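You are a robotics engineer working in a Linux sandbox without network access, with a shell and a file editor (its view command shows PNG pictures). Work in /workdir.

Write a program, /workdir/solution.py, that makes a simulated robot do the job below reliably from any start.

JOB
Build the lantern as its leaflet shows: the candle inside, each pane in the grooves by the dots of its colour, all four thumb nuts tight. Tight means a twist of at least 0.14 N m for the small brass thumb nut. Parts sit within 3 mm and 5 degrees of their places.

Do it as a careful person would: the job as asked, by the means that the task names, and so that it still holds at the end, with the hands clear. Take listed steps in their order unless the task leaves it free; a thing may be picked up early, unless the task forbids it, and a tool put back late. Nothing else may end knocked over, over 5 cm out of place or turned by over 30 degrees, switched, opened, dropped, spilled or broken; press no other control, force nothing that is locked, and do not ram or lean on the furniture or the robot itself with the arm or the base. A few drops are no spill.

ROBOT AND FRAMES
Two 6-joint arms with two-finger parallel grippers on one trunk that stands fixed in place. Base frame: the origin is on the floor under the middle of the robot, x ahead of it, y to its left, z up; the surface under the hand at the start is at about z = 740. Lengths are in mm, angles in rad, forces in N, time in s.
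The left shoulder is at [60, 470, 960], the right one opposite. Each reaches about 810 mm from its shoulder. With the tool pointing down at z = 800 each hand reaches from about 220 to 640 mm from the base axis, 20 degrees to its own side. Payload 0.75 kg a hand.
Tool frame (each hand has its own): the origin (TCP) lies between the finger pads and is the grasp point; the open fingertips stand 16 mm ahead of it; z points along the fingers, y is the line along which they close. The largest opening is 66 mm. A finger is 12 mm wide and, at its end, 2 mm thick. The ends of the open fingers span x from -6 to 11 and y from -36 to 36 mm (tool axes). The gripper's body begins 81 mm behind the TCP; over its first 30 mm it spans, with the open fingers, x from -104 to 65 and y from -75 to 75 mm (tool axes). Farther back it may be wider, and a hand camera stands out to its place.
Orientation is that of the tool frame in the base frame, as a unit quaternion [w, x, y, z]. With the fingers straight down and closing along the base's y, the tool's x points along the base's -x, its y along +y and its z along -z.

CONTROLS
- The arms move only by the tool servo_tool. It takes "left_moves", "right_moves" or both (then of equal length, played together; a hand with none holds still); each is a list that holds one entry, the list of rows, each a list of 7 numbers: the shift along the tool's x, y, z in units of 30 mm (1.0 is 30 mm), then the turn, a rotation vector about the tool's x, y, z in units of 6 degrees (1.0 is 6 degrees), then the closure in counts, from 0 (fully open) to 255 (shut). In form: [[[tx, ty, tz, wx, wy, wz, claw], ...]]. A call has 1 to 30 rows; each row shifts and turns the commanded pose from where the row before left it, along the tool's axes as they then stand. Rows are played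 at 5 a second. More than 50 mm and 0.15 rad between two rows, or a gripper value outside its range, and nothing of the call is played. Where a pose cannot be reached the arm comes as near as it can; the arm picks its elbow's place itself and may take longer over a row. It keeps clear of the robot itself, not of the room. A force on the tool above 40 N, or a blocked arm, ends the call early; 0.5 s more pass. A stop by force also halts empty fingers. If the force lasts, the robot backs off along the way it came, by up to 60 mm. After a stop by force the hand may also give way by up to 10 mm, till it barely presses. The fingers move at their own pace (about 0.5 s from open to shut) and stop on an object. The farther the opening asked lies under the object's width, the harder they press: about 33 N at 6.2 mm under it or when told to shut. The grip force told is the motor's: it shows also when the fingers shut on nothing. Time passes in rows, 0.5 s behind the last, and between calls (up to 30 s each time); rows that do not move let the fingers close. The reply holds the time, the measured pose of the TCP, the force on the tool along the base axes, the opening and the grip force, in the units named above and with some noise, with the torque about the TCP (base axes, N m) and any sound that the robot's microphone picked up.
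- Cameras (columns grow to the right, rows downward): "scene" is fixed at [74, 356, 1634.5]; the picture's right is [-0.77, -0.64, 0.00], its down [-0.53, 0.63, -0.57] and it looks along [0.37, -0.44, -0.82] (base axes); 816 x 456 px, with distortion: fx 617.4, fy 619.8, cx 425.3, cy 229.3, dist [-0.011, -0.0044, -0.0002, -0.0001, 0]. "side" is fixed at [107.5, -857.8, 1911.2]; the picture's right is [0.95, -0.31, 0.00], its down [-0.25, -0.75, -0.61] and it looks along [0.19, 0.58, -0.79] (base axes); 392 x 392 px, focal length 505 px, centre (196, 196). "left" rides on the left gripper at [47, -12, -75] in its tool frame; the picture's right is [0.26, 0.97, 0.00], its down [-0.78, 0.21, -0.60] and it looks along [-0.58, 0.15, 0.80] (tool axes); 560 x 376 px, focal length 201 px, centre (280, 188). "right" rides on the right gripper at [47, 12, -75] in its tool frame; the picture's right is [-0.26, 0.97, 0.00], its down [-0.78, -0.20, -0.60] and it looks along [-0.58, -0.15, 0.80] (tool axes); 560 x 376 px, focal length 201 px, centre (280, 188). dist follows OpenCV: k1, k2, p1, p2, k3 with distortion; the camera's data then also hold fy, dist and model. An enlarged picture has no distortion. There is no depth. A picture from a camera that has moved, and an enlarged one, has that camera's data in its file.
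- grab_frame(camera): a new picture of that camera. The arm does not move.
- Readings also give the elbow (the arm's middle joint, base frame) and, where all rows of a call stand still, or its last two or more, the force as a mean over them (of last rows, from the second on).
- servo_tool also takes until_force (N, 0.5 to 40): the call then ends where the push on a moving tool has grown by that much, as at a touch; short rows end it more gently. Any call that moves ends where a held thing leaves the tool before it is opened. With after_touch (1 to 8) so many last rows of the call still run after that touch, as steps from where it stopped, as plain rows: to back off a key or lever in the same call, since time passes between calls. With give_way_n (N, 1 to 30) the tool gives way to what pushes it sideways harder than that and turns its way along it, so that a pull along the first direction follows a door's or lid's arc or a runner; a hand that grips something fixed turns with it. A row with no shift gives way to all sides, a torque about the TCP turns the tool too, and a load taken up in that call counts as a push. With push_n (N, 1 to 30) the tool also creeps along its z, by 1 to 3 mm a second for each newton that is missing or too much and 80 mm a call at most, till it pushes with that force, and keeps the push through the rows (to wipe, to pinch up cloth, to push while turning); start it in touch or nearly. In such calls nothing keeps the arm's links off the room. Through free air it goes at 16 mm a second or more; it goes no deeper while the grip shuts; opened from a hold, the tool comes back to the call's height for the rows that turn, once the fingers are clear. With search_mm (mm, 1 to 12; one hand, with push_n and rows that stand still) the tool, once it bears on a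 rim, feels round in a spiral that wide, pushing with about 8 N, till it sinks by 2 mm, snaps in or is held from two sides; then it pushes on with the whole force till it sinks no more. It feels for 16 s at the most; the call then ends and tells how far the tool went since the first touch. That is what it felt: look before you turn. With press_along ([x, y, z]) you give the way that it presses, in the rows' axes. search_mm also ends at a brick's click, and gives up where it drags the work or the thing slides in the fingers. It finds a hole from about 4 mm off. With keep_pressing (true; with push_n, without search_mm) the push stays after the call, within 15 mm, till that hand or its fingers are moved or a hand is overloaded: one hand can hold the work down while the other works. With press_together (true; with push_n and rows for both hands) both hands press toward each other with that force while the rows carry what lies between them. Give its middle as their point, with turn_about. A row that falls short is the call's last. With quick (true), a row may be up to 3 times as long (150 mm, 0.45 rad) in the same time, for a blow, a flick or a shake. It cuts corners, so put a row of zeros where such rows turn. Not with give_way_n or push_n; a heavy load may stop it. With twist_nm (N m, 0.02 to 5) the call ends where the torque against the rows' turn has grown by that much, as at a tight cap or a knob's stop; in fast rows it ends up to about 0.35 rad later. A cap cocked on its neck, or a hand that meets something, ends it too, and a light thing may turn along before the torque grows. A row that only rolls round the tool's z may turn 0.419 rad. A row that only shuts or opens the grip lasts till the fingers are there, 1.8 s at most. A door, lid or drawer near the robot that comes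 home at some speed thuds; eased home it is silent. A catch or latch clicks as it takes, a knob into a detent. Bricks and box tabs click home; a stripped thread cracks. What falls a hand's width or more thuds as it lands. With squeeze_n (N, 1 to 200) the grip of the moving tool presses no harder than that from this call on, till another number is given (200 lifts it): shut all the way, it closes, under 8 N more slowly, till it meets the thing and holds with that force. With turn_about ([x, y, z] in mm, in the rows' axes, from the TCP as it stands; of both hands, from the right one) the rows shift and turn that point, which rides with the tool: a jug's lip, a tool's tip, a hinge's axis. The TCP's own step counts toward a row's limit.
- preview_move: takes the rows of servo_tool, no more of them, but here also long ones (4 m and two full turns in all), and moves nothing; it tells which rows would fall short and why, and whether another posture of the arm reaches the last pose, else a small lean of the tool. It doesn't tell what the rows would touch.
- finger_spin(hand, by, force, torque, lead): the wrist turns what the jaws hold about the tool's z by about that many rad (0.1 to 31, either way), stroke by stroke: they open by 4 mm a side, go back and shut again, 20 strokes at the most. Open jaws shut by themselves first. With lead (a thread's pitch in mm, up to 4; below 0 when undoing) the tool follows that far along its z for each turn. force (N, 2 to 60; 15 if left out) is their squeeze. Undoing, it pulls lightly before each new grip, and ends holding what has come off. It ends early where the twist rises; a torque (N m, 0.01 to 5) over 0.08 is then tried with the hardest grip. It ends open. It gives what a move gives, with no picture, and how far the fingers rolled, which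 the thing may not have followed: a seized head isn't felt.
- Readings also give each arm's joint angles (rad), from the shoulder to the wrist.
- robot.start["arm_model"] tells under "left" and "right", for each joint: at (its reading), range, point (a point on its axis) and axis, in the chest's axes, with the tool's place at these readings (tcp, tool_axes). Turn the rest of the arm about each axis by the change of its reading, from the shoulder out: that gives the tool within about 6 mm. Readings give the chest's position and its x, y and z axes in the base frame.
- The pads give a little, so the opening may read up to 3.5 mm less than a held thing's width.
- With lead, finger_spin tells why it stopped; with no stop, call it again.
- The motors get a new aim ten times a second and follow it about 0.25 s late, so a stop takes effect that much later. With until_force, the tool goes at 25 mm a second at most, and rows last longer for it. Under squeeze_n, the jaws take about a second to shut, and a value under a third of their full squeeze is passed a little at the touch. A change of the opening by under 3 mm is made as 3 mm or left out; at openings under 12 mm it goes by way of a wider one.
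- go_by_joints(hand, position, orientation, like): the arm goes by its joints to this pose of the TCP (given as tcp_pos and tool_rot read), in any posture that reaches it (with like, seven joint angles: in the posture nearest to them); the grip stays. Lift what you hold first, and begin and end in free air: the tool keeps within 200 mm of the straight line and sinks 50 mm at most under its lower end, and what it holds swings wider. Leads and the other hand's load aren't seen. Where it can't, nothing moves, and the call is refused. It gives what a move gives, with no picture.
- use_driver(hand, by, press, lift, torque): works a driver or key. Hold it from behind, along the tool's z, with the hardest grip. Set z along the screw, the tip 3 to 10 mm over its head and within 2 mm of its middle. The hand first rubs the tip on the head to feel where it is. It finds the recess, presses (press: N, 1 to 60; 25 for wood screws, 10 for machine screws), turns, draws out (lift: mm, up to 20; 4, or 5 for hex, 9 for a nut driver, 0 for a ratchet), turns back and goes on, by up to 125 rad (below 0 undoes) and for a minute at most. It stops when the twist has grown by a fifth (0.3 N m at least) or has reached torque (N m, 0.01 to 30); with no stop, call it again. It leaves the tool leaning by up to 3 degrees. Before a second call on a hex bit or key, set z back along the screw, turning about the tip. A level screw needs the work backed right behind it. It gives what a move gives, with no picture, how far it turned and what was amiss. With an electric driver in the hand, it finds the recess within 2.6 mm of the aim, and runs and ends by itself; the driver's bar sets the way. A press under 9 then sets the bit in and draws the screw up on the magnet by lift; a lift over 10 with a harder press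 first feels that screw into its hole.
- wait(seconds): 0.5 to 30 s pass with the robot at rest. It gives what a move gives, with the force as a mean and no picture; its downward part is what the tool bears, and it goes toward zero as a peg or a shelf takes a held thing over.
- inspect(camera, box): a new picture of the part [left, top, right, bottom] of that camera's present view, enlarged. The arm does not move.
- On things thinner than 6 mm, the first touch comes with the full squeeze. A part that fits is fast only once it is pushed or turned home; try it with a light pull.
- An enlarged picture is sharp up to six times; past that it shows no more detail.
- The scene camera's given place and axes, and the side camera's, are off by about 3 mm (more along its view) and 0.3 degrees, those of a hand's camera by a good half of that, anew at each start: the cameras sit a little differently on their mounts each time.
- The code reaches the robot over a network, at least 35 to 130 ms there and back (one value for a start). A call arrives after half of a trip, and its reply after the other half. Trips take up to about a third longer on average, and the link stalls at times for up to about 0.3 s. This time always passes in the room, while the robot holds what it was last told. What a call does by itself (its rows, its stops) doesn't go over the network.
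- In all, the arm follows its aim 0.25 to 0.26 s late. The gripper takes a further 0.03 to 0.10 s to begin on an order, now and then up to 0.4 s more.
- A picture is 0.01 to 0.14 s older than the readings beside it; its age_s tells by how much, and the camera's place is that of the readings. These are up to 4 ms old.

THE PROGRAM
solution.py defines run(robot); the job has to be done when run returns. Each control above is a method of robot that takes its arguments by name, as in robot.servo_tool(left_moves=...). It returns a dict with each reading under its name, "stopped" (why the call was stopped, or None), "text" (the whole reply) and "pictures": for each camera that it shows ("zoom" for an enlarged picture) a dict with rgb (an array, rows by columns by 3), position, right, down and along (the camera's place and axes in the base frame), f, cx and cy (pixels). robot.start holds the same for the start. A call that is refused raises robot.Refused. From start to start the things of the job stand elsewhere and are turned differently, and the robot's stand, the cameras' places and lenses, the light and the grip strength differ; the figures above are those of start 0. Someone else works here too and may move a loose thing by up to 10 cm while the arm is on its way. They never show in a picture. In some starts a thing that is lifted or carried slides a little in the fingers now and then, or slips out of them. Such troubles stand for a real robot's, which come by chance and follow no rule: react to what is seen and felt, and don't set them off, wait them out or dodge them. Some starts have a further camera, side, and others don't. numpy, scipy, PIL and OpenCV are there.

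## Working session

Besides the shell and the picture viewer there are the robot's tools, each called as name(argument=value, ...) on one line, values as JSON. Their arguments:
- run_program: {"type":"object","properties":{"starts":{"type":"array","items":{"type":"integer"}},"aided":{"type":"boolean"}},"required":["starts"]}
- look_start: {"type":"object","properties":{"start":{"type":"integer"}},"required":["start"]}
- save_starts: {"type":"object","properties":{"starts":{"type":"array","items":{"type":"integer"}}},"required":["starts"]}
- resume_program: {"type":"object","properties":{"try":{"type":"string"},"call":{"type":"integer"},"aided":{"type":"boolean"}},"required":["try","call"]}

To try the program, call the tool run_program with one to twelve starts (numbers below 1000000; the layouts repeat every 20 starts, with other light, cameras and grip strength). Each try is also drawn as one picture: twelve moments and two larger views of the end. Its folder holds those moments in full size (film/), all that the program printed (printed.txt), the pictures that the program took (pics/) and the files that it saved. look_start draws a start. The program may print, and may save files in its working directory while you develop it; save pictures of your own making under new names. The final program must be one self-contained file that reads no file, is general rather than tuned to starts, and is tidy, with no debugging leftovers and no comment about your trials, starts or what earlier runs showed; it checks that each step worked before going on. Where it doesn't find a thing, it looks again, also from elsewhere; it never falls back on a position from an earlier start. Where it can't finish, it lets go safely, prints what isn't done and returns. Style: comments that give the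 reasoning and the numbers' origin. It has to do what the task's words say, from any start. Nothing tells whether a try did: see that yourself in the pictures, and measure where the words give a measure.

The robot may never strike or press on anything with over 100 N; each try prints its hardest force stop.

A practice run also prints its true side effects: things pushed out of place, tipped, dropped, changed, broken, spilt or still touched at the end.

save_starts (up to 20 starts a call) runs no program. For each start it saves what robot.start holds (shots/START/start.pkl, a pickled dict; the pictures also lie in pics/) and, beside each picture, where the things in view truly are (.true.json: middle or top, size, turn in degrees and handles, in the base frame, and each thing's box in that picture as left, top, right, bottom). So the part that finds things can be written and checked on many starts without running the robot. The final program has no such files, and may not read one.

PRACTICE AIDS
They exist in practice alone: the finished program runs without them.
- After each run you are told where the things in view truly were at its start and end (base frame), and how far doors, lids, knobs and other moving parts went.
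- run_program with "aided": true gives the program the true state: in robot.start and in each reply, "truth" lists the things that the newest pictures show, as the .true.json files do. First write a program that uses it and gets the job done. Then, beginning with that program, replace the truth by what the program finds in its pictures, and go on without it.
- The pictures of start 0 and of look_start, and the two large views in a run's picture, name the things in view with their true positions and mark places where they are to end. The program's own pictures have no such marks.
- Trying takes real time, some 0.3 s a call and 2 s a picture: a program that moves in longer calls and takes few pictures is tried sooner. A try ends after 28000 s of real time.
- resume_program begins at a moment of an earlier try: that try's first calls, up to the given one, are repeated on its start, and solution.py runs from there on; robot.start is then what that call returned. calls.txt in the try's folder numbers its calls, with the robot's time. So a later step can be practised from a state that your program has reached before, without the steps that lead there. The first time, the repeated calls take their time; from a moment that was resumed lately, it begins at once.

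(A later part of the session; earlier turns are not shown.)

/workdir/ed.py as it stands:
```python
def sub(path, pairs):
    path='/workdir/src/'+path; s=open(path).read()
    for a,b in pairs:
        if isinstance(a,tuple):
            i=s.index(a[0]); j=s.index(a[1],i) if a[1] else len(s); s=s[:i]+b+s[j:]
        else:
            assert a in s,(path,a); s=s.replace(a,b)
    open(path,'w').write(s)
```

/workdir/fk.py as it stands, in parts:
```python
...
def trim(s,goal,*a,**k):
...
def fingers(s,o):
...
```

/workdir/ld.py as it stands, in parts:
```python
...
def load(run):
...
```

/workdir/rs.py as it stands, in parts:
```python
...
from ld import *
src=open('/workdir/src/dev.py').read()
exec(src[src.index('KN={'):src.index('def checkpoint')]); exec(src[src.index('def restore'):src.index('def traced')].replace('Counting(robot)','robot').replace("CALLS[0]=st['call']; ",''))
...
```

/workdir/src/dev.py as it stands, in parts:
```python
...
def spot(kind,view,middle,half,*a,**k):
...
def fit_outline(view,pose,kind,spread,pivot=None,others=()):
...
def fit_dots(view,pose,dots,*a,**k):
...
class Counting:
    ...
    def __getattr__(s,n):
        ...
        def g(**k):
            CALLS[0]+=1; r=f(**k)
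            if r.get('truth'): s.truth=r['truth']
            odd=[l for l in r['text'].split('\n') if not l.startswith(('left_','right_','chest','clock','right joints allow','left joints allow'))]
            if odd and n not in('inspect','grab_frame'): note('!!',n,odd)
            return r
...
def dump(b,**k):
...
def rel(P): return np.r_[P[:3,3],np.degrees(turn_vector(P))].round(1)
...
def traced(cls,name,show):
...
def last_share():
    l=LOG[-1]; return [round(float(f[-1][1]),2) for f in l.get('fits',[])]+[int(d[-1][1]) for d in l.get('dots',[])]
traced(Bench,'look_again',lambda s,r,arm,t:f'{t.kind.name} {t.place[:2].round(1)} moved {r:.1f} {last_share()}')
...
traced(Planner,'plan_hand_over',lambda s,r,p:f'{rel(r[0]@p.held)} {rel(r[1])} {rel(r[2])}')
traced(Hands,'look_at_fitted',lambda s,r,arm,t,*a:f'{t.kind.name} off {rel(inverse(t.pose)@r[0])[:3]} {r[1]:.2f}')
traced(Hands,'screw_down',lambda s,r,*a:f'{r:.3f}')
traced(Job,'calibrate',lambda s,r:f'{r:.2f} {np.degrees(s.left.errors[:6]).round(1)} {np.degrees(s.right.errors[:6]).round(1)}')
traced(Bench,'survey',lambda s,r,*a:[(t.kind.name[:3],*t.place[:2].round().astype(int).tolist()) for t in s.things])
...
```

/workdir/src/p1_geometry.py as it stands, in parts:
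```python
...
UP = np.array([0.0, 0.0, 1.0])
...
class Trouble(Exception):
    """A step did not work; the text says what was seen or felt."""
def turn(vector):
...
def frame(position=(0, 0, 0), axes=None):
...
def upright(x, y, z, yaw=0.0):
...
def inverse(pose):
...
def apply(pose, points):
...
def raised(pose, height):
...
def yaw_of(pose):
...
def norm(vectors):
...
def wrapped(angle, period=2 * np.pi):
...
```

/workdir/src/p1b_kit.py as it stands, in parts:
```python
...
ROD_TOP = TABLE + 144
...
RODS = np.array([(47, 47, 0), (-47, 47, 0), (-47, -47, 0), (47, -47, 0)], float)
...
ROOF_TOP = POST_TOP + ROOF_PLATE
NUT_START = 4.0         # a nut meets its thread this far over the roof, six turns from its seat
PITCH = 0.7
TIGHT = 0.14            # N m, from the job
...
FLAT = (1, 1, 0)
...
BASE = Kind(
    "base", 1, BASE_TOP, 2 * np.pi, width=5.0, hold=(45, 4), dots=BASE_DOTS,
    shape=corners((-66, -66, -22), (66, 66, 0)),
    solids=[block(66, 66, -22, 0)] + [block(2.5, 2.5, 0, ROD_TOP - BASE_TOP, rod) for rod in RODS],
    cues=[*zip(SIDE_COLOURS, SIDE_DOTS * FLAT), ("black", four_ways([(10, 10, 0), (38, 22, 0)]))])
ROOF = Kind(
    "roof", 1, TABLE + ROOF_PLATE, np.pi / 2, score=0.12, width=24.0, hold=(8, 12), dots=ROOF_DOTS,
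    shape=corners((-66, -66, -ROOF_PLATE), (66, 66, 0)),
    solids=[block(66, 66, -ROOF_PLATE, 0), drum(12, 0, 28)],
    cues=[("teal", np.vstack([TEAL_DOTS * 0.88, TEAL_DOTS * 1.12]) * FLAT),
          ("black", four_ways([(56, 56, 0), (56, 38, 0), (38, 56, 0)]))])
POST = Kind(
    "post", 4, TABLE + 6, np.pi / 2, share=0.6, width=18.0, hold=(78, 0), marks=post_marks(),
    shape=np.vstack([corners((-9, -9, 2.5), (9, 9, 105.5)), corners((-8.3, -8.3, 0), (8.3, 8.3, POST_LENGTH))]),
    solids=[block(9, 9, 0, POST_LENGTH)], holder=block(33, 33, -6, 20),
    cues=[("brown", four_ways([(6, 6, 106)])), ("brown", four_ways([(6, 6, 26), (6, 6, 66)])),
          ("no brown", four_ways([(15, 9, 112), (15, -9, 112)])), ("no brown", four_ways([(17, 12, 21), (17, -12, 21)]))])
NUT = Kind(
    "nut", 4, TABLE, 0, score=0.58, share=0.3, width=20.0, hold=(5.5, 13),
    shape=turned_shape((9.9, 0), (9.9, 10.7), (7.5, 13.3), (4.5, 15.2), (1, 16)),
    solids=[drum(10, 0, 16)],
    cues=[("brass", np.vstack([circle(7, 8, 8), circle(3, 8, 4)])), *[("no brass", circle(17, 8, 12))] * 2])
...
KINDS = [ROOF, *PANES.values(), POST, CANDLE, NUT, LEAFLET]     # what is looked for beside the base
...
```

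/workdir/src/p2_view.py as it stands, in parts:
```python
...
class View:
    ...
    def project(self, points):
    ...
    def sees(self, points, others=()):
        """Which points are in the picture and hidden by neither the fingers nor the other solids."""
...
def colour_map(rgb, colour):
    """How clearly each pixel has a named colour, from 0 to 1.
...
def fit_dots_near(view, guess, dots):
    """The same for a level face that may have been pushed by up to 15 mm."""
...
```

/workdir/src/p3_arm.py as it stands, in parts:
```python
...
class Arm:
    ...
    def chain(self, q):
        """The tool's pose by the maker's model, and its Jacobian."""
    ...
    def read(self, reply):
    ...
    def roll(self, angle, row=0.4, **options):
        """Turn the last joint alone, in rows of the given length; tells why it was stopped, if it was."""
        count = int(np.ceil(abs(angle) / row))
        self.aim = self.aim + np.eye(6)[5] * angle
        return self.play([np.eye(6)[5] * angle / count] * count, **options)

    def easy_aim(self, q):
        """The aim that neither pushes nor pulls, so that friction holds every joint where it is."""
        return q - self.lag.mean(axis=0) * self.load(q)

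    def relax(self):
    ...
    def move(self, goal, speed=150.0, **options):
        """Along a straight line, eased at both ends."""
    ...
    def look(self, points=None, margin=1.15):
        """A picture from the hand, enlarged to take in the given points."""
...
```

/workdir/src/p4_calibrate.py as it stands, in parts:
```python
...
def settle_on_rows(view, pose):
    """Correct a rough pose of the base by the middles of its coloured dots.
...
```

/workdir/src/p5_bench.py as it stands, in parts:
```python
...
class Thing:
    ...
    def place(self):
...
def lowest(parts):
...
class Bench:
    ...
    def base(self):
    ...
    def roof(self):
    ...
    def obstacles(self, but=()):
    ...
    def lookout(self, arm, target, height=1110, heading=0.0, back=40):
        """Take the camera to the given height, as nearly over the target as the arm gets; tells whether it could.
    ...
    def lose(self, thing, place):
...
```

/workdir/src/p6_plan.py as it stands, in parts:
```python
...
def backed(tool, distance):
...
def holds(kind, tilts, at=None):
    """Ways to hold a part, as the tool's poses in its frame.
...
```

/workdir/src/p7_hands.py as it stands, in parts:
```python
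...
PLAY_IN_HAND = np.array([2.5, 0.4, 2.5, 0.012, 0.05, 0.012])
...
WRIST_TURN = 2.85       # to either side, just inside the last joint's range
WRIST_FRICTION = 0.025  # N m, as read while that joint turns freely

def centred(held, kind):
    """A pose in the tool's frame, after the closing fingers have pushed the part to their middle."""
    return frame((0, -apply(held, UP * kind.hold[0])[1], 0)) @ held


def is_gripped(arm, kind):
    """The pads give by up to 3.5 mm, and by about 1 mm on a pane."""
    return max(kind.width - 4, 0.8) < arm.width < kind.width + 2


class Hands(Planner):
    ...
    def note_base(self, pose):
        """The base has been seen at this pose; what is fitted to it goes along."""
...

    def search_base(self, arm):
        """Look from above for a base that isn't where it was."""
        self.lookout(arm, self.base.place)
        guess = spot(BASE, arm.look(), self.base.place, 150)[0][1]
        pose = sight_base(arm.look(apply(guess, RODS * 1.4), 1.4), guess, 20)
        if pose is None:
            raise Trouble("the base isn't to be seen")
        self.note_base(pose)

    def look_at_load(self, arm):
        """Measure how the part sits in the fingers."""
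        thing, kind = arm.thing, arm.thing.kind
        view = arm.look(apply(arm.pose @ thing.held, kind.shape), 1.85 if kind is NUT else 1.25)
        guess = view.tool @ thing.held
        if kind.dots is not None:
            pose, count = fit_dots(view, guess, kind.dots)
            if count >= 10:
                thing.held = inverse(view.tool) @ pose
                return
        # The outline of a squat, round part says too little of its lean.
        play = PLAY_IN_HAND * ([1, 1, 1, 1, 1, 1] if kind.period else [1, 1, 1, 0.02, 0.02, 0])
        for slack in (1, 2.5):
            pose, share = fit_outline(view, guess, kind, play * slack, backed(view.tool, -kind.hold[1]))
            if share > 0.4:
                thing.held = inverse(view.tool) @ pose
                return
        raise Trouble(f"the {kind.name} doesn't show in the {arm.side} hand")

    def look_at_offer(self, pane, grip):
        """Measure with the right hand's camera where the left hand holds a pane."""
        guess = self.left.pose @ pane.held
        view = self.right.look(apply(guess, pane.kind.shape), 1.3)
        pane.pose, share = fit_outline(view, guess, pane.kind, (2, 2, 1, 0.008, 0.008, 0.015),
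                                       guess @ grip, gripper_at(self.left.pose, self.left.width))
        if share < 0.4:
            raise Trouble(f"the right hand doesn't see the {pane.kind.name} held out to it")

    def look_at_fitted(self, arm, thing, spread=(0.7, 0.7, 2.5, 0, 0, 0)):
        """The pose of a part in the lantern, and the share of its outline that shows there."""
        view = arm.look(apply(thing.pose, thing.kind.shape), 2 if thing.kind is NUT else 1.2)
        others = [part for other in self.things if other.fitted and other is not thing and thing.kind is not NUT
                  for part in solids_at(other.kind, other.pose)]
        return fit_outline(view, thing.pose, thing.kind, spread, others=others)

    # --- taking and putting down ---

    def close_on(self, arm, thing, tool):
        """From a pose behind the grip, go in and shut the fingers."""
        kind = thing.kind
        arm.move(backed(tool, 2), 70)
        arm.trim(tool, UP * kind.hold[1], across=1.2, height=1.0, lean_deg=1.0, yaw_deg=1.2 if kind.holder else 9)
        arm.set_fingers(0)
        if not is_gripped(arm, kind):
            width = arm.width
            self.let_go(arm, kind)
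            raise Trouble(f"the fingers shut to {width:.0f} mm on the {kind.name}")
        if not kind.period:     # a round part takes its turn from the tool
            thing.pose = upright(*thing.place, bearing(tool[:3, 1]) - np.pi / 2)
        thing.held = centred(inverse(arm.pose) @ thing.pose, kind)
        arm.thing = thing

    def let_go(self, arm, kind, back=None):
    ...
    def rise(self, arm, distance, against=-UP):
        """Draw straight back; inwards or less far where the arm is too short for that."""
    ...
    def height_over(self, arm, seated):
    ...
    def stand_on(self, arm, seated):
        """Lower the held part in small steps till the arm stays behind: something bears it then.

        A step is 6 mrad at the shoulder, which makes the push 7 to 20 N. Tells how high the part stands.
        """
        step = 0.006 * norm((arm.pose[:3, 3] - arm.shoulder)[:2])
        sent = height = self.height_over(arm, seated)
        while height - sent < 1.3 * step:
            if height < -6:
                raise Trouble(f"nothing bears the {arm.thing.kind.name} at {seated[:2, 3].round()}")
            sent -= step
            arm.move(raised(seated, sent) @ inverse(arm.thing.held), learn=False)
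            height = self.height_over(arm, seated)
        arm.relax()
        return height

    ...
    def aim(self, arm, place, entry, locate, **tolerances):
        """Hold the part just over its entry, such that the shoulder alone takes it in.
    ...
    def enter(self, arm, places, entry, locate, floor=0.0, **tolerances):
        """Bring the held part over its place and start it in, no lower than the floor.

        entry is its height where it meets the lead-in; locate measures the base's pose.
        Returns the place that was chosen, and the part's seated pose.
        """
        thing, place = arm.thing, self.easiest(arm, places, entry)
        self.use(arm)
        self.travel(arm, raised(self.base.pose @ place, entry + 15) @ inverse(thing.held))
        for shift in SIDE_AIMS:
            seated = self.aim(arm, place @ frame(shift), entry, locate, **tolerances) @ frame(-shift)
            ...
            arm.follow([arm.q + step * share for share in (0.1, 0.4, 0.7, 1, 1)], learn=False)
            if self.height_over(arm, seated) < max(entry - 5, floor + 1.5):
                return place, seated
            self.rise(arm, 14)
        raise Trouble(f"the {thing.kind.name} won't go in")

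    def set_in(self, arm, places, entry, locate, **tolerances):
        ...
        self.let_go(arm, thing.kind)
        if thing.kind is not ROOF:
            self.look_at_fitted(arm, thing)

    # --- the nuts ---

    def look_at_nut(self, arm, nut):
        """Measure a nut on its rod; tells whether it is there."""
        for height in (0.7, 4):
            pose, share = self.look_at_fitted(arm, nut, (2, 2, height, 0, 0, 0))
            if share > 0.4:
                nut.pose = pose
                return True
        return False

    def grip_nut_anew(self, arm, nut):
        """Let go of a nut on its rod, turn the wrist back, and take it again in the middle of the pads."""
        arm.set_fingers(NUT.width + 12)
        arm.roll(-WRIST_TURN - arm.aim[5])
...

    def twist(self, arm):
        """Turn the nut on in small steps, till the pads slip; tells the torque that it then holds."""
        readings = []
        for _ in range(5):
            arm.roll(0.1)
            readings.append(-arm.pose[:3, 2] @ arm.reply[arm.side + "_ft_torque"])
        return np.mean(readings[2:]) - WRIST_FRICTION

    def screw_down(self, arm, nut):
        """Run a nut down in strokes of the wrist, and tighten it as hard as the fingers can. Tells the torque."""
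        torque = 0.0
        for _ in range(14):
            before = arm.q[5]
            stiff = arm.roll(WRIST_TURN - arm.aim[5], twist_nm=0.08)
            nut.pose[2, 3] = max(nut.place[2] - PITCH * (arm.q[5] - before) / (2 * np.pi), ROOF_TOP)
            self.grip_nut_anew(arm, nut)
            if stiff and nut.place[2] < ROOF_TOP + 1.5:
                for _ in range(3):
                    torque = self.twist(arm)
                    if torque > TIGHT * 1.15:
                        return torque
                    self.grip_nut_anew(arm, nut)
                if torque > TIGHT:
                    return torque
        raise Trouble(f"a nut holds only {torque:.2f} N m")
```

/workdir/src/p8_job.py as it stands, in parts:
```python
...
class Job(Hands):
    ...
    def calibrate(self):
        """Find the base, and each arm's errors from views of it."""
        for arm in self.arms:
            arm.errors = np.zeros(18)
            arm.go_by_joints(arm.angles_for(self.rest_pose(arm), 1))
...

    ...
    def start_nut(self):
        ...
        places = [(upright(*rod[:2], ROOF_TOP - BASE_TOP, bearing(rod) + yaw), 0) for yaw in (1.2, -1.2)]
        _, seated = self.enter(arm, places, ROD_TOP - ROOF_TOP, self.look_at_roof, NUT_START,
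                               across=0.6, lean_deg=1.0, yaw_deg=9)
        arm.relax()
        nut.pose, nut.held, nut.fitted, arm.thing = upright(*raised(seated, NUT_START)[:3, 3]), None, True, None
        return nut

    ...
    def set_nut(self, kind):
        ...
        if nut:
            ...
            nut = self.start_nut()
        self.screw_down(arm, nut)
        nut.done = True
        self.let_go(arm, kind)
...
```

View /workdir/v/a.png

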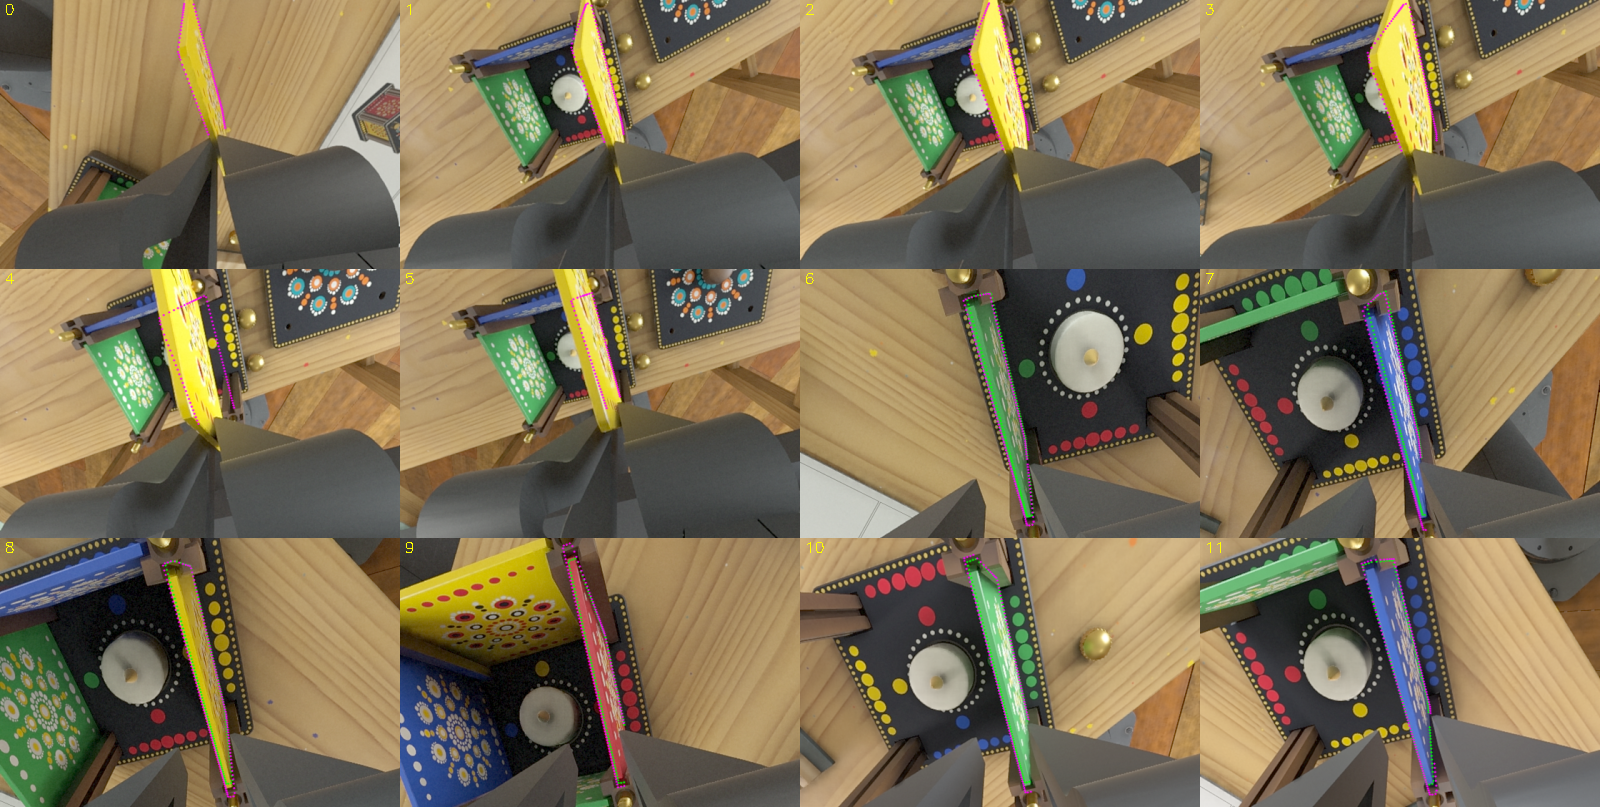

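```bash
cd /workdir && grep -h "look_at_load roof" runs/025*/note.txt | cut -c1-130 | awk 'NR%2' ; cat > t2.py <<'E'
from ld import *
import sys,collections
KN={x.name:x for x in KINDS}
def straight(held,kind):
    at=apply(held,UP*kind.hold[0]); k=np.argmax(abs(held[1,:2])); n=held[:3,k]*np.sign(held[1,k])
    return frame(at*(1,0,1))@frame(axes=turn(np.cross(n,(0,1,0))))@frame(-at)@held
out=[]
for s in sys.argv[1:]:
    D=load(f'025_start{s}')
    for i,l in enumerate(D['log']):
        if not l.get('fits'): continue
        n,pose,spread,pivot,r=l['fits'][0]; kind=KN[n]; v=l['v']
        if spread[0]==0.7:
            c,pts=kind.cues[0]; m=cv2.dilate(colour_map(v.rgb,c),np.ones((5,5))); P=apply(pose,pts); px=v.project(P[v.sees(P)]).round().astype(int)
            out.append(('cue',n.split()[-1],s,i,len(px),m[px[:,1],px[:,0]].mean()))
        if spread[0]==2.5 and kind is not ROOF:
            g=v.tool@straight(inverse(v.tool)@pose,kind); res=[]
            for slack in (1,2.5,5):
                P,sh=fit_outline(v,g,kind,np.array(spread)*[slack,1,slack,1,slack,1],pivot); h=inverse(v.tool)@P
                res.append((sh,*apply(h,UP*kind.hold[0]),*np.degrees(np.arctan2(h[:2,2],-h[2,2]))))
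                if sh>0.8: break
            out.append(('load',n,s,i,r[1],np.array(res)))
pickle.dump(out,open(f'o_{sys.argv[1]}.pkl','wb'))
E
(python3 t2.py 40 41 42 43 & python3 t2.py 44 45 46 47; wait); cat > t3.py <<'E'
import pickle,numpy as np
np.set_printoptions(precision=2,suppress=True,linewidth=200)
O=pickle.load(open('o_40.pkl','rb'))+pickle.load(open('o_44.pkl','rb'))
for k in('candle','post','pane'): print(k,np.sort([o[5] for o in O if o[0]=='cue' and o[1]==k])[:8],min(o[4] for o in O if o[0]=='cue' and o[1]==k))
Ld=[o for o in O if o[0]=='load']; print(len(Ld))
for o in Ld:
    r=o[5]; k=r[:,0].argmax()
    if r[k,0]>r[0,0]+0.04 and np.linalg.norm(r[k,1:4]-r[0,1:4])>1.2 or r[:,0].max()<0.62: print(*o[1:4],round(o[4],2),r[0],k,r[k])
E
python3 t3.py
```

```text
[618|164] look_at_load roof at [-0.5 -0.7 12.2] foot [-0.5 -0.7 20.2] lean [-0.1  0.1] w 24.8 [16]
[627|166] look_at_load roof at [-0.5 -0.7 12.2] foot [-0.5 -0.7 20.2] lean [-0.1  0. ] w 24.8 [16]
[507|159] look_at_load roof at [-0.5 -0.1 12. ] foot [-0.8 -0.2 20. ] lean [2.2 0.2] w 24.9 [0.79, 0]
[610|176] look_at_load roof at [ 0.1  0.1 12.9] foot [ 0.   0.2 20.9] lean [ 0.6 -0.3] w 24.7 [0.91, 0]
[617|178] look_at_load roof at [ 0.2  0.3 12.9] foot [ 0.1  0.3 20.9] lean [ 0.4 -0.4] w 24.7 [0.74, 0]
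[507|155] look_at_load roof at [-1.  -0.1 12.5] foot [-1.  -0.1 20.5] lean [-0.3  0.2] w 24.8 [0.75, 0]
[468|154] look_at_load roof at [-0.2  0.3 12.3] foot [-0.2  0.3 20.3] lean [-0.1  0. ] w 25.0 [17]
[477|156] look_at_load roof at [-0.2  0.3 12.3] foot [-0.2  0.3 20.3] lean [-0.  0.] w 25.0 [17]
[508|163] look_at_load roof at [-0.5  0.1 12.3] foot [-0.6  0.1 20.3] lean [ 0.3 -0. ] w 25.0 [0.85, 0]
[597|176] look_at_load roof at [-1.4 -0.2 14.6] foot [-1.1 -0.3 22.6] lean [-2.   0.2] w 24.7 [0.74, 0]
candle [1. 1. 1. 1. 1. 1. 1. 1.] 12
post [0.   0.   0.07 0.14 0.26 0.4  0.41 0.46] 4
pane [1. 1. 1. 1. 1. 1. 1. 1.] 4
477
blue pane 40 122 0.8 [  0.78 -30.4   -0.25  24.78 -67.76   0.38] 2 [  0.84 -27.07  -0.64  23.29 -62.79  -1.25]
red pane 40 148 0.72 [ 0.66 12.01  0.29 -0.78  3.95 -0.87] 2 [ 0.95 13.41  0.29 -1.59 21.1  -0.78]
red pane 40 150 0.74 [ 0.71 12.23  0.26 -1.19  8.64 -1.14] 1 [ 0.93 13.74 -0.07  0.59 21.64 -1.36]
red pane 40 154 0.75 [ 0.68  6.41 -0.07 -1.64 12.7  -1.99] 1 [ 0.87 12.87 -0.01 -1.36 21.34 -2.16]
nut 40 239 0.61 [ 0.61 -2.81 -1.56 11.71  0.23 -0.  ] 2 [ 0.62 -2.81 -1.58 11.72  0.15 -0.  ]
nut 41 254 0.71 [ 0.61 -4.58 -1.02 20.01 22.8  -0.  ] 0 [ 0.61 -4.58 -1.02 20.01 22.8  -0.  ]
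yellow pane 42 156 0.82 [ 0.68  9.59  0.12  4.57 -0.14 -0.45] 2 [ 0.81  9.66  0.08  6.55 -0.12 -0.42]
red pane 42 162 0.64 [  0.65 -36.64  -0.03  26.1  -70.01  -1.93] 1 [  0.7  -29.93   0.    27.91 -72.43  -0.37]
yellow pane 44 144 0.54 [ 0.56 10.    0.37  5.3   1.4   0.59] 2 [  0.93   6.63  -0.16  16.8  -16.33   0.71]
yellow pane 44 146 0.59 [0.6  9.25 0.31 7.67 0.02 0.18] 2 [  0.92   6.94   0.03  14.72 -15.76   0.2 ]
yellow pane 44 148 0.61 [ 0.58  8.96  0.87  7.09 -1.02 -2.81] 2 [  0.83   6.95  -0.36  18.81 -13.8   -3.38]
yellow pane 44 150 0.52 [ 0.38  9.89  0.06  6.93 -1.27  0.31] 1 [ 0.47  6.19 -0.1   8.39 -1.13  0.31]
yellow pane 44 153 0.31 [ 0.56 10.71 -0.69 -1.45 -4.59  0.19] 2 [ 0.65 10.12  0.15 -6.03 -4.74  0.55]
yellow pane 44 157 0.61 [ 0.49  6.7   0.79 -0.82 -0.81 -1.05] 1 [ 0.55  4.38  0.34  2.53 -2.66 -1.44]
yellow pane 44 159 0.67 [ 0.66  6.5   0.27 -1.82  6.61  0.23] 1 [ 0.71  5.26  0.17 -1.08  5.39  0.27]
yellow pane 44 162 0.49 [ 0.59  5.2  -0.04 -1.16  6.17 -0.11] 0 [ 0.59  5.2  -0.04 -1.16  6.17 -0.11]
yellow pane 44 164 0.51 [ 0.57  5.2   0.04 -0.69  2.83  0.93] 0 [ 0.57  5.2   0.04 -0.69  2.83  0.93]
yellow pane 44 166 0.5 [ 0.49  5.05  0.02 -0.92  4.67  0.61] 2 [ 0.51  4.99 -0.15 -5.69 12.76  0.33]
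yellow pane 44 168 0.56 [ 0.56  4.95 -0.08 -0.91  9.14  0.18] 1 [ 0.6   5.2  -0.2  -9.84 17.12 -0.13]
yellow pane 44 171 0.5 [ 0.45  5.24  0.03  0.11 11.86  0.46] 1 [ 0.52  3.66 -0.16 -4.65 16.9   0.31]
yellow pane 44 173 0.45 [ 0.48  2.7  -0.41 -2.05 17.8   0.34] 1 [  0.57   4.46  -0.14 -10.72  23.29   0.64]
yellow pane 44 178 0.61 [ 0.57  3.53 -0.1  -1.97  9.48  0.75] 0 [ 0.57  3.53 -0.1  -1.97  9.48  0.75]
yellow pane 44 181 0.61 [ 0.62  3.6  -0.11 -2.22 10.46  1.07] 0 [ 0.62  3.6  -0.11 -2.22 10.46  1.07]
yellow pane 44 183 0.52 [ 0.49  3.7  -0.78 -5.01 14.08  0.25] 1 [  0.51   4.85  -0.24 -13.25  24.55   0.43]
yellow pane 44 185 0.59 [ 0.61  3.56 -0.1  -1.67  8.37  0.42] 0 [ 0.61  3.56 -0.1  -1.67  8.37  0.42]
yellow pane 44 187 0.53 [ 0.52  3.71 -0.05 -1.47  5.07  0.64] 1 [ 0.56  3.67 -0.08 -1.11  5.06  0.63]
yellow pane 44 190 0.55 [ 0.46  3.26  0.39  0.74  7.56 -1.13] 2 [ 0.6   0.71  0.11 19.75  2.37 -0.68]
yellow pane 44 192 0.49 [ 0.48  3.43 -0.54 -1.7  13.79  0.58] 1 [  0.54   2.97  -0.21 -13.14  25.19   0.86]
yellow pane 44 193 0.57 [ 0.54  1.32 -0.32 -4.01 13.44  3.37] 0 [ 0.54  1.32 -0.32 -4.01 13.44  3.37]
red pane 45 137 0.81 [  0.77 -28.8    0.14  23.33 -68.44   0.03] 1 [  0.84 -33.7    0.    21.34 -66.78  -0.72]
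blue pane 46 132 0.63 [  0.63 -28.87  -0.14  22.07 -66.38  -0.07] 1 [  0.75 -32.37   0.03  23.1  -68.06   0.34]
red pane 47 166 0.75 [  0.74 -32.11   0.25  24.57 -68.14   0.26] 2 [  0.79 -31.43   0.09  23.11 -66.44  -0.18]
```

```bash
cd /workdir && sed -n '/checkpoint 11yellow/,/checkpoint 12red/p' runs/025_start40/note.txt | head -12 | cut -c1-170; cat > t2.py <<'E'
from ed import sub
sub('p3_arm.py',[
('''        count = int(np.ceil(abs(angle) / row))
''','''        count = max(int(np.ceil(abs(angle) / row)), 1)
'''),
('''    def easy_aim(self, q):''','''    def wrist_torque(self):
        """The last motor's torque, forwards. The robot gives it in the axes of its uncalibrated model."""
        return -self.chain(self.q)[0][:3, 2] @ self.reply[self.side + "_ft_torque"]

    def easy_aim(self, q):'''),
])
sub('p7_hands.py',[
(('def centred(held, kind):','def is_gripped'),'''def centred(held, kind):
    """A pose in the tool's frame, with the part in the middle between the pads and square to them."""
    grip = apply(held, UP * kind.hold[0])
    face = held[:3, np.argmax(abs(held[1, :2]))]
    square = turn(np.cross(face * np.sign(face[1]), (0, 1, 0)) * (kind is not ROOF))    # its knob is round
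    return frame(grip * (1, 0, 1), square) @ frame(-grip) @ held


'''),
(('    def search_base(self, arm):','    def look_at_offer'),'''    def search_base(self, arm):
        """Look from above for a base that isn't where it was; a fitted roof stands in for it."""
        top = self.roof if self.roof.fitted else self.base
        self.lookout(arm, top.place)
        guess = spot(top.kind, arm.look(), top.place, 150)[0][1]
        view = arm.look(apply(guess, RODS * 1.4), 1.4)
        if top is self.base:
            guess = settle_on_rows(view, spot(BASE, view, guess[:3, 3], 20)[0][1])
        yaw = yaw_of(top.pose) + wrapped(yaw_of(guess) - yaw_of(top.pose), top.kind.period)
        pose, count = fit_dots_near(view, upright(*guess[:2, 3], top.place[2], yaw), top.kind.dots)
        if count < 0.2 * len(top.kind.dots):
            raise Trouble("the base isn't to be seen")
        self.note_base(pose @ inverse(top.pose) @ self.base.pose)

    def look_at_load(self, arm):
        """Measure how the part sits in the fingers."""
        thing, kind = arm.thing, arm.thing.kind
        if not is_gripped(arm, kind):
            raise Trouble(f"the {kind.name} has slipped out of the {arm.side} hand")
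        # A tilted hand's camera may look down the axis of a round part, and then can't tell how deep it sits.
        if not kind.period and thing.held[2, 2] > -0.99:
            return
        view = arm.look(apply(arm.pose @ thing.held, kind.shape), 1.85 if kind is NUT else 1.25)
        guess = view.tool @ centred(thing.held, kind)
        if kind.dots is not None:
            pose, count = fit_dots(view, guess, kind.dots)
            if count >= 10:
                thing.held = inverse(view.tool) @ pose
                return
        # The outline of a squat, round part says too little of its lean.
        play = PLAY_IN_HAND * ([1, 1, 1, 1, 1, 1] if kind.period else [1, 1, 1, 0.02, 0.02, 0])
        # While the outline fits badly the search is widened along the pads; a wider one must fit clearly better.
        best, best_share = None, 0.45
        for slack in (1, 2.5, 5):
            if best_share < 0.8:
                pose, share = fit_outline(view, guess, kind, play * (slack, 1, slack, 1, slack, 1),
                                          backed(view.tool, -kind.hold[1]))
                if share > best_share + 0.05:
                    best, best_share = pose, share
        if best is None:
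            raise Trouble(f"the {kind.name} doesn't show in the {arm.side} hand")
        thing.held = inverse(view.tool) @ best

'''),
(('    def look_at_fitted','    # --- taking'),'''    def shows_in_place(self, arm, thing):
        """Whether a part just set in stands there. The outline tells for a dark post, else the colour of the top."""
        kind = thing.kind
        view = arm.look(apply(thing.pose, kind.shape), 1.2)
        if kind is POST:
            return fit_outline(view, thing.pose, kind, (0.7, 0.7, 2.5, 0, 0, 0), others=self.obstacles([thing]))[1] > 0.4
        colour, points = kind.cues[0][0], apply(thing.pose, kind.cues[0][1])
        columns, rows = view.project(points[view.sees(points)]).round().astype(int).T
        return cv2.dilate(colour_map(view.rgb, colour), np.ones((9, 9)))[rows, columns].mean() > 0.5

'''),
('''        kind = thing.kind
        arm.move(backed(tool, 2), 70)
        arm.trim(tool, UP''','''        kind = thing.kind
        # The hand lines up first, so that no fingertip comes down on the part.
        in_line = tool @ frame(apply(inverse(tool), arm.pose[:3, 3]) * (1, 0, 1))
        arm.trim(in_line, UP * 16, across=2, height=5, lean_deg=2.5, yaw_deg=4, tries=5)
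        arm.move(backed(tool, 2), 70)
        if apply(inverse(tool), arm.pose[:3, 3])[2] < -10:
            self.let_go(arm, kind)
            raise Trouble(f"the {arm.side} hand was held up on its way to the {kind.name}")
        arm.trim(tool, UP'''),
('''A step is 6 mrad at the shoulder, which makes the push 7 to 20 N. Tells how high the part stands.
''','''A step is 6 mrad at the shoulder, which makes the push 7 to 20 N. Weak fingers slide down
        the part instead, so the hand goes 6 mm past the seat at most. Tells how high the part stands.
'''),
('''        while height - sent < 1.3 * step:
            if height < -6:
                raise Trouble(f"nothing bears the {arm.thing.kind.name} at {seated[:2, 3].round()}")
''','''        while height - sent < 1.3 * step and height > -6:
'''),
('''            if self.height_over(arm, seated) < max(entry - 5, floor + 1.5):
                return place, seated
            self.rise(arm, 14)
''','''            inside, wrist = max(entry - 5, floor + 1.5), arm.aim[5]
            if thing.kind is NUT and self.height_over(arm, seated) > inside:
                # Turned under that push it slides down the rod's point; backwards, so that no thread takes.
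                arm.roll(max(-0.9, -3 - wrist))
            if self.height_over(arm, seated) < inside:
                return place, seated
            self.rise(arm, 14)
            if thing.kind is NUT:
                arm.roll(wrist - arm.aim[5])
'''),
('''        if thing.kind is not ROOF:
            self.look_at_fitted(arm, thing)
''','''        # The roof is measured on the next visit.
        if thing.kind is not ROOF and not self.shows_in_place(arm, thing):
            self.lose(thing, thing.place)
            raise Trouble(f"the {thing.kind.name} doesn't stand in its place")
'''),
(('    def look_at_nut','    def grip_nut_anew'),'''    def look_at_nut(self, arm, nut):
        """Measure a nut on its rod; tells whether it is there. The lantern walks a little with each stroke."""
        view = arm.look(apply(nut.pose, NUT.shape), 2.2)
        pose, share = fit_outline(view, nut.pose, NUT, (2, 2, 0.7, 0, 0, 0))
        if share < 0.6:
            pose, share = max((pose, share), fit_outline(view, nut.pose, NUT, (4, 4, 3, 0, 0, 0)), key=lambda fit: fit[1])
        if share > 0.5:
            self.note_base(frame((pose[:3, 3] - nut.place) * FLAT) @ self.base.pose)
            nut.pose[2, 3] = max(pose[2, 3], ROOF_TOP)
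        return share > 0.5

'''),
(('    def twist(self, arm):',None),'''    def twist(self, arm):
        """Turn the nut on in small steps, till the pads slip; tells the torque that it then holds.

        The seat takes about 0.3 N m a radian, and the pads slip at 0.16 to 0.25 N m, by the grip's strength.
        """
        readings = []
        for _ in range(5):
            arm.roll(0.11)
            readings.append(arm.wrist_torque())
        return np.mean(readings[2:]) - WRIST_FRICTION

    def run_down(self, arm, nut):
        """Screw a nut down to the roof in strokes of the wrist.

        The stop is set well under the torque at which the pads slip, as they would roll off the nut.
        """
        for _ in range(16):
            before = arm.q[5]
            stiff = arm.roll(WRIST_TURN - arm.aim[5], twist_nm=0.05)
            if not is_gripped(arm, NUT):
                raise Trouble("the fingers have rolled off the nut")
            nut.pose[2, 3] = max(nut.place[2] - PITCH * (arm.q[5] - before) / (2 * np.pi), ROOF_TOP)
            self.grip_nut_anew(arm, nut)
            if stiff and nut.place[2] < ROOF_TOP + 1.5:
                if self.twist(arm) > 0.06:
                    return
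                self.grip_nut_anew(arm, nut)
        raise Trouble("a nut doesn't come to its seat")

    def tighten(self, arm, nut):
        """Twist a seated nut with fresh grips till it is tight with some to spare; tells the best torque."""
        torque = 0.0
        for _ in range(5):
            self.grip_nut_anew(arm, nut)
            torque = max(torque, self.twist(arm))
            if torque > TIGHT * 1.2:
                break
        return torque
'''),
])
sub('p8_job.py',[
('''        _, seated = self.enter(arm, places, ROD_TOP - ROOF_TOP, self.look_at_roof, NUT_START,
                               across=0.6, lean_deg=1.0, yaw_deg=9)
        arm.relax()
        nut.pose, nut.held, nut.fitted, arm.thing = upright(*raised(seated, NUT_START)[:3, 3]), None, True, None
''','''        place, _ = self.enter(arm, places, ROD_TOP - ROOF_TOP, self.look_at_roof, NUT_START,
                              across=0.6, lean_deg=1.0, yaw_deg=9)
        arm.relax()
        nut.pose, nut.held, nut.fitted, arm.thing = raised(self.base.pose @ place, NUT_START), None, True, None
'''),
('''        self.screw_down(arm, nut)
''','''        self.run_down(arm, nut)
        torque = self.tighten(arm, nut)
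        print(f"A nut is as tight as the fingers get it; the wrist reads {torque:.2f} N m.")
'''),
('''        for arm in self.arms:
            if lowest(''','''        for arm in (self.right, self.left):     # in a hand-over the right one is on top
            if lowest('''),
])
s=open('src/dev.py').read()
s=s.replace("""traced(Hands,'look_at_fitted',lambda s,r,arm,t,*a:f'{t.kind.name} off {rel(inverse(t.pose)@r[0])[:3]} {r[1]:.2f}')
traced(Hands,'screw_down',lambda s,r,*a:f'{r:.3f}')
""","""traced(Hands,'shows_in_place',lambda s,r,arm,t,*a:f'{t.kind.name} {r} {last_share()}')
traced(Hands,'tighten',lambda s,r,*a:f'{r:.3f}')
traced(Hands,'search_base',lambda s,r,arm:f'{rel(s.base.pose)} {last_share()}')
traced(Arm,'roll',lambda s,r,a,**k:f'{a:.2f} q {s.q[5]:.2f} T {s.wrist_torque():.3f} {bool(r)}')
""").replace("return [round(float(f[-1][1]),2) for f in l.get('fits',[])]+[int(d[-1][1]) for d in l.get('dots',[])]","return [round(float(f[-1][1]),2) for f in l.get('fits',[])]+[int(d[-1][1]) for d in l.get('dots',[])][:4]").replace("'left joints allow'))","'left joints allow','stops so far'))")
open('src/dev.py','w').write(s)
E
python3 t2.py; grep -n "look_at_fitted\|screw_down" src/*.py fk.py | cut -c1-160; cat fk.py | head -60
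```

```text
[478|139] == checkpoint 11yellow clock 717.7
[482|140] look_again red pane [461.  214.8] moved 1.7 [0.73]
[484|140] trim [ 2.5 -1.1  0.4  0.2 -0.3  0.1] -> [-0.1  0.9  0.1  0.2 -0.5  0.2] 1 True
[487|141] look_at_load red pane at [-32.3  -0.2  28.2] foot [56.1  0.  57. ] lean [-71.9  -0.5] w 1.8 [0.84]
[487|141] plan_hand_over [315.   89.5 801.4   1.7 -17.1 117.4] [-10.   0. 139. 180.  -0.   0.] [-10.   0.  93. 180.  -0.   0.]
[489|142] look_at_load red pane at [-32.9   0.1  28.5] foot [55.8 -0.1 56.2] lean [-72.7   0.3] w 1.8 [0.96]
[494|143] trim [-0.5 -1.5 -1.  -0.1  0.4 -0.1] -> [-1.1 -0.2 -0.6  0.2  0.4  0.1] 1 True
[498|144] look_at_load red pane at [11.7  0.   0.5] foot [13.4 -0.2 93.5] lean [-1.1  0.1] w 1.8 [0.72]
[501|145] look_at_base [367.7 -82.1 762.4   0.1  -0.  138.5] [64, 14, 0, 0, 11, 0, 0, 14, 0, 0, 0, 0, 0, 11, 0, 0, 0, 0, 0]
[502|146] look_at_load red pane at [11.9  0.1  1. ] foot [13.8 -0.7 93.9] lean [-1.2  0.5] w 1.8 [0.85]
[517|146] trim [ -3.    0.6 -12.4  -0.4   0.9   0.4] -> [-1.1  0.1  1.1 -0.2  0.6  0. ] 14 False
[518|147] look_at_base [368.3 -83.  762.2   0.1  -0.  137.3] [74, 26, 0, 0, 74, 0, 0, 0, 0, 0, 0, 0, 0, 28, 0, 0, 0, 0, 0]
fk.py:27:    def look_at_fitted(s,*a): pass
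fk.py:33:    def screw_down(s,arm,nut): arm.move(frame((*nut.place[:2],ROOF_TOP+18.5),arm.pose[:3,:3]))
"""kinematic dry run of the whole job on the true layouts"""
from tp import *
import ld, traceback
B=[None]; WORST={}; STAGE=['']; TIME=[0]
def check(arm,path):
    b=B[0]; other=b.other(arm)
    for q in path[::2]+path[-1:]:
        tool=arm.pose_at(q); skip=[t for t in b.things if norm((t.place-tool[:3,3])[:2])<(75 if t.kind is BASE and STAGE[0]=='tow' else 22)]
        g=clearance([(s,tool) for s in PALM],b.obstacles()+gripper_at(other.pose,other.width)); g=min(g,clearance(fingers_at(tool,arm.width),b.obstacles(skip+[t for t in b.things if t.kind.name.endswith('pane') or t.kind is ROOF])))
        if STAGE[0]!='towing' and g<WORST.get(STAGE[0],(3,))[0]: WORST[STAGE[0]]=(round(float(g)),arm.side[0],tool[:3,3].round().tolist())
def follow(s,path,learn=True,**k):
    if path is None or any(q is None for q in path): raise Trouble('no path')
    check(s,path); s.q=path[-1].copy(); TIME[0]+=len(path)/5+.6
def trim(s,goal,*a,**k):
    q=s.angles_for(goal,None,605); assert q is not None,'trim'; s.q=q; TIME[0]+=3; return True
def fingers(s,o):
    s.opening=o; s.width=o or s.next.width-1
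def gbj(s,q): s.aim_known=True; s.q=q.copy(); TIME[0]+=3
Arm.follow,Arm.trim,Arm.set_fingers,Arm.go_by_joints,Arm.relax,Arm.next=follow,trim,fingers,gbj,lambda s:None,None
Arm.look=lambda s,*a,**k:None
class FJ(Job):
    def look_again(s,arm,t,*a): return 0
    def look_at_base(s,arm,*a): return s.base.pose
    look_at_roof=look_at_base
    def look_at_load(s,arm): pass
    def look_at_offer(s,pane,*a): pane.pose=s.left.pose@pane.held
    def look_at_fitted(s,*a): pass
    def search_base(s,arm): s.lookout(arm,s.base.place)
    def stand_on(s,arm,seated): arm.move(seated@inverse(arm.thing.held)); return 0
    def close_on(s,arm,t,tool): arm.next=t.kind; super().close_on(arm,t,tool)
    def tow(s,rod,poses):
        STAGE[0]='towing'; s.right.next=BASE; super().tow(rod,poses); STAGE[0]='tow'
    def screw_down(s,arm,nut): arm.move(frame((*nut.place[:2],ROOF_TOP+18.5),arm.pose[:3,:3]))
    def ferry(s,t,*a,**k): COUNT[0]+=1; super().ferry(t,*a,**k)
COUNT=[0]
def dry(n,edit=None):
    b=B[0]=world(n,FJ); WORST.clear(); TIME[0]=0; COUNT[0]=0; t0=time.time()
    if edit: edit(b)
    for a in b.arms: a.q=a.angles_for(b.rest_pose(a),1)
    msg='ok'; b.first_stand=b.base.pose
    try:
        while b.unfinished(): STAGE[0]=b.unfinished()[0].name if b.within_reach else 'tow'; b.advance()
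        STAGE[0]='end'; b.free_hands=lambda:None; b.withdraw()
    except Exception as e: msg=f'!! {STAGE[0]} {e!r} '+' '.join(f.name for f in traceback.extract_tb(e.__traceback__)[2:])
    print(n,msg,f'ferries {COUNT[0]} sim {TIME[0]:.0f} cpu {time.time()-t0:.0f}',WORST,flush=True); return b
if __name__=='__main__':
    for n in map(int,sys.argv[1:]): dry(n)
```

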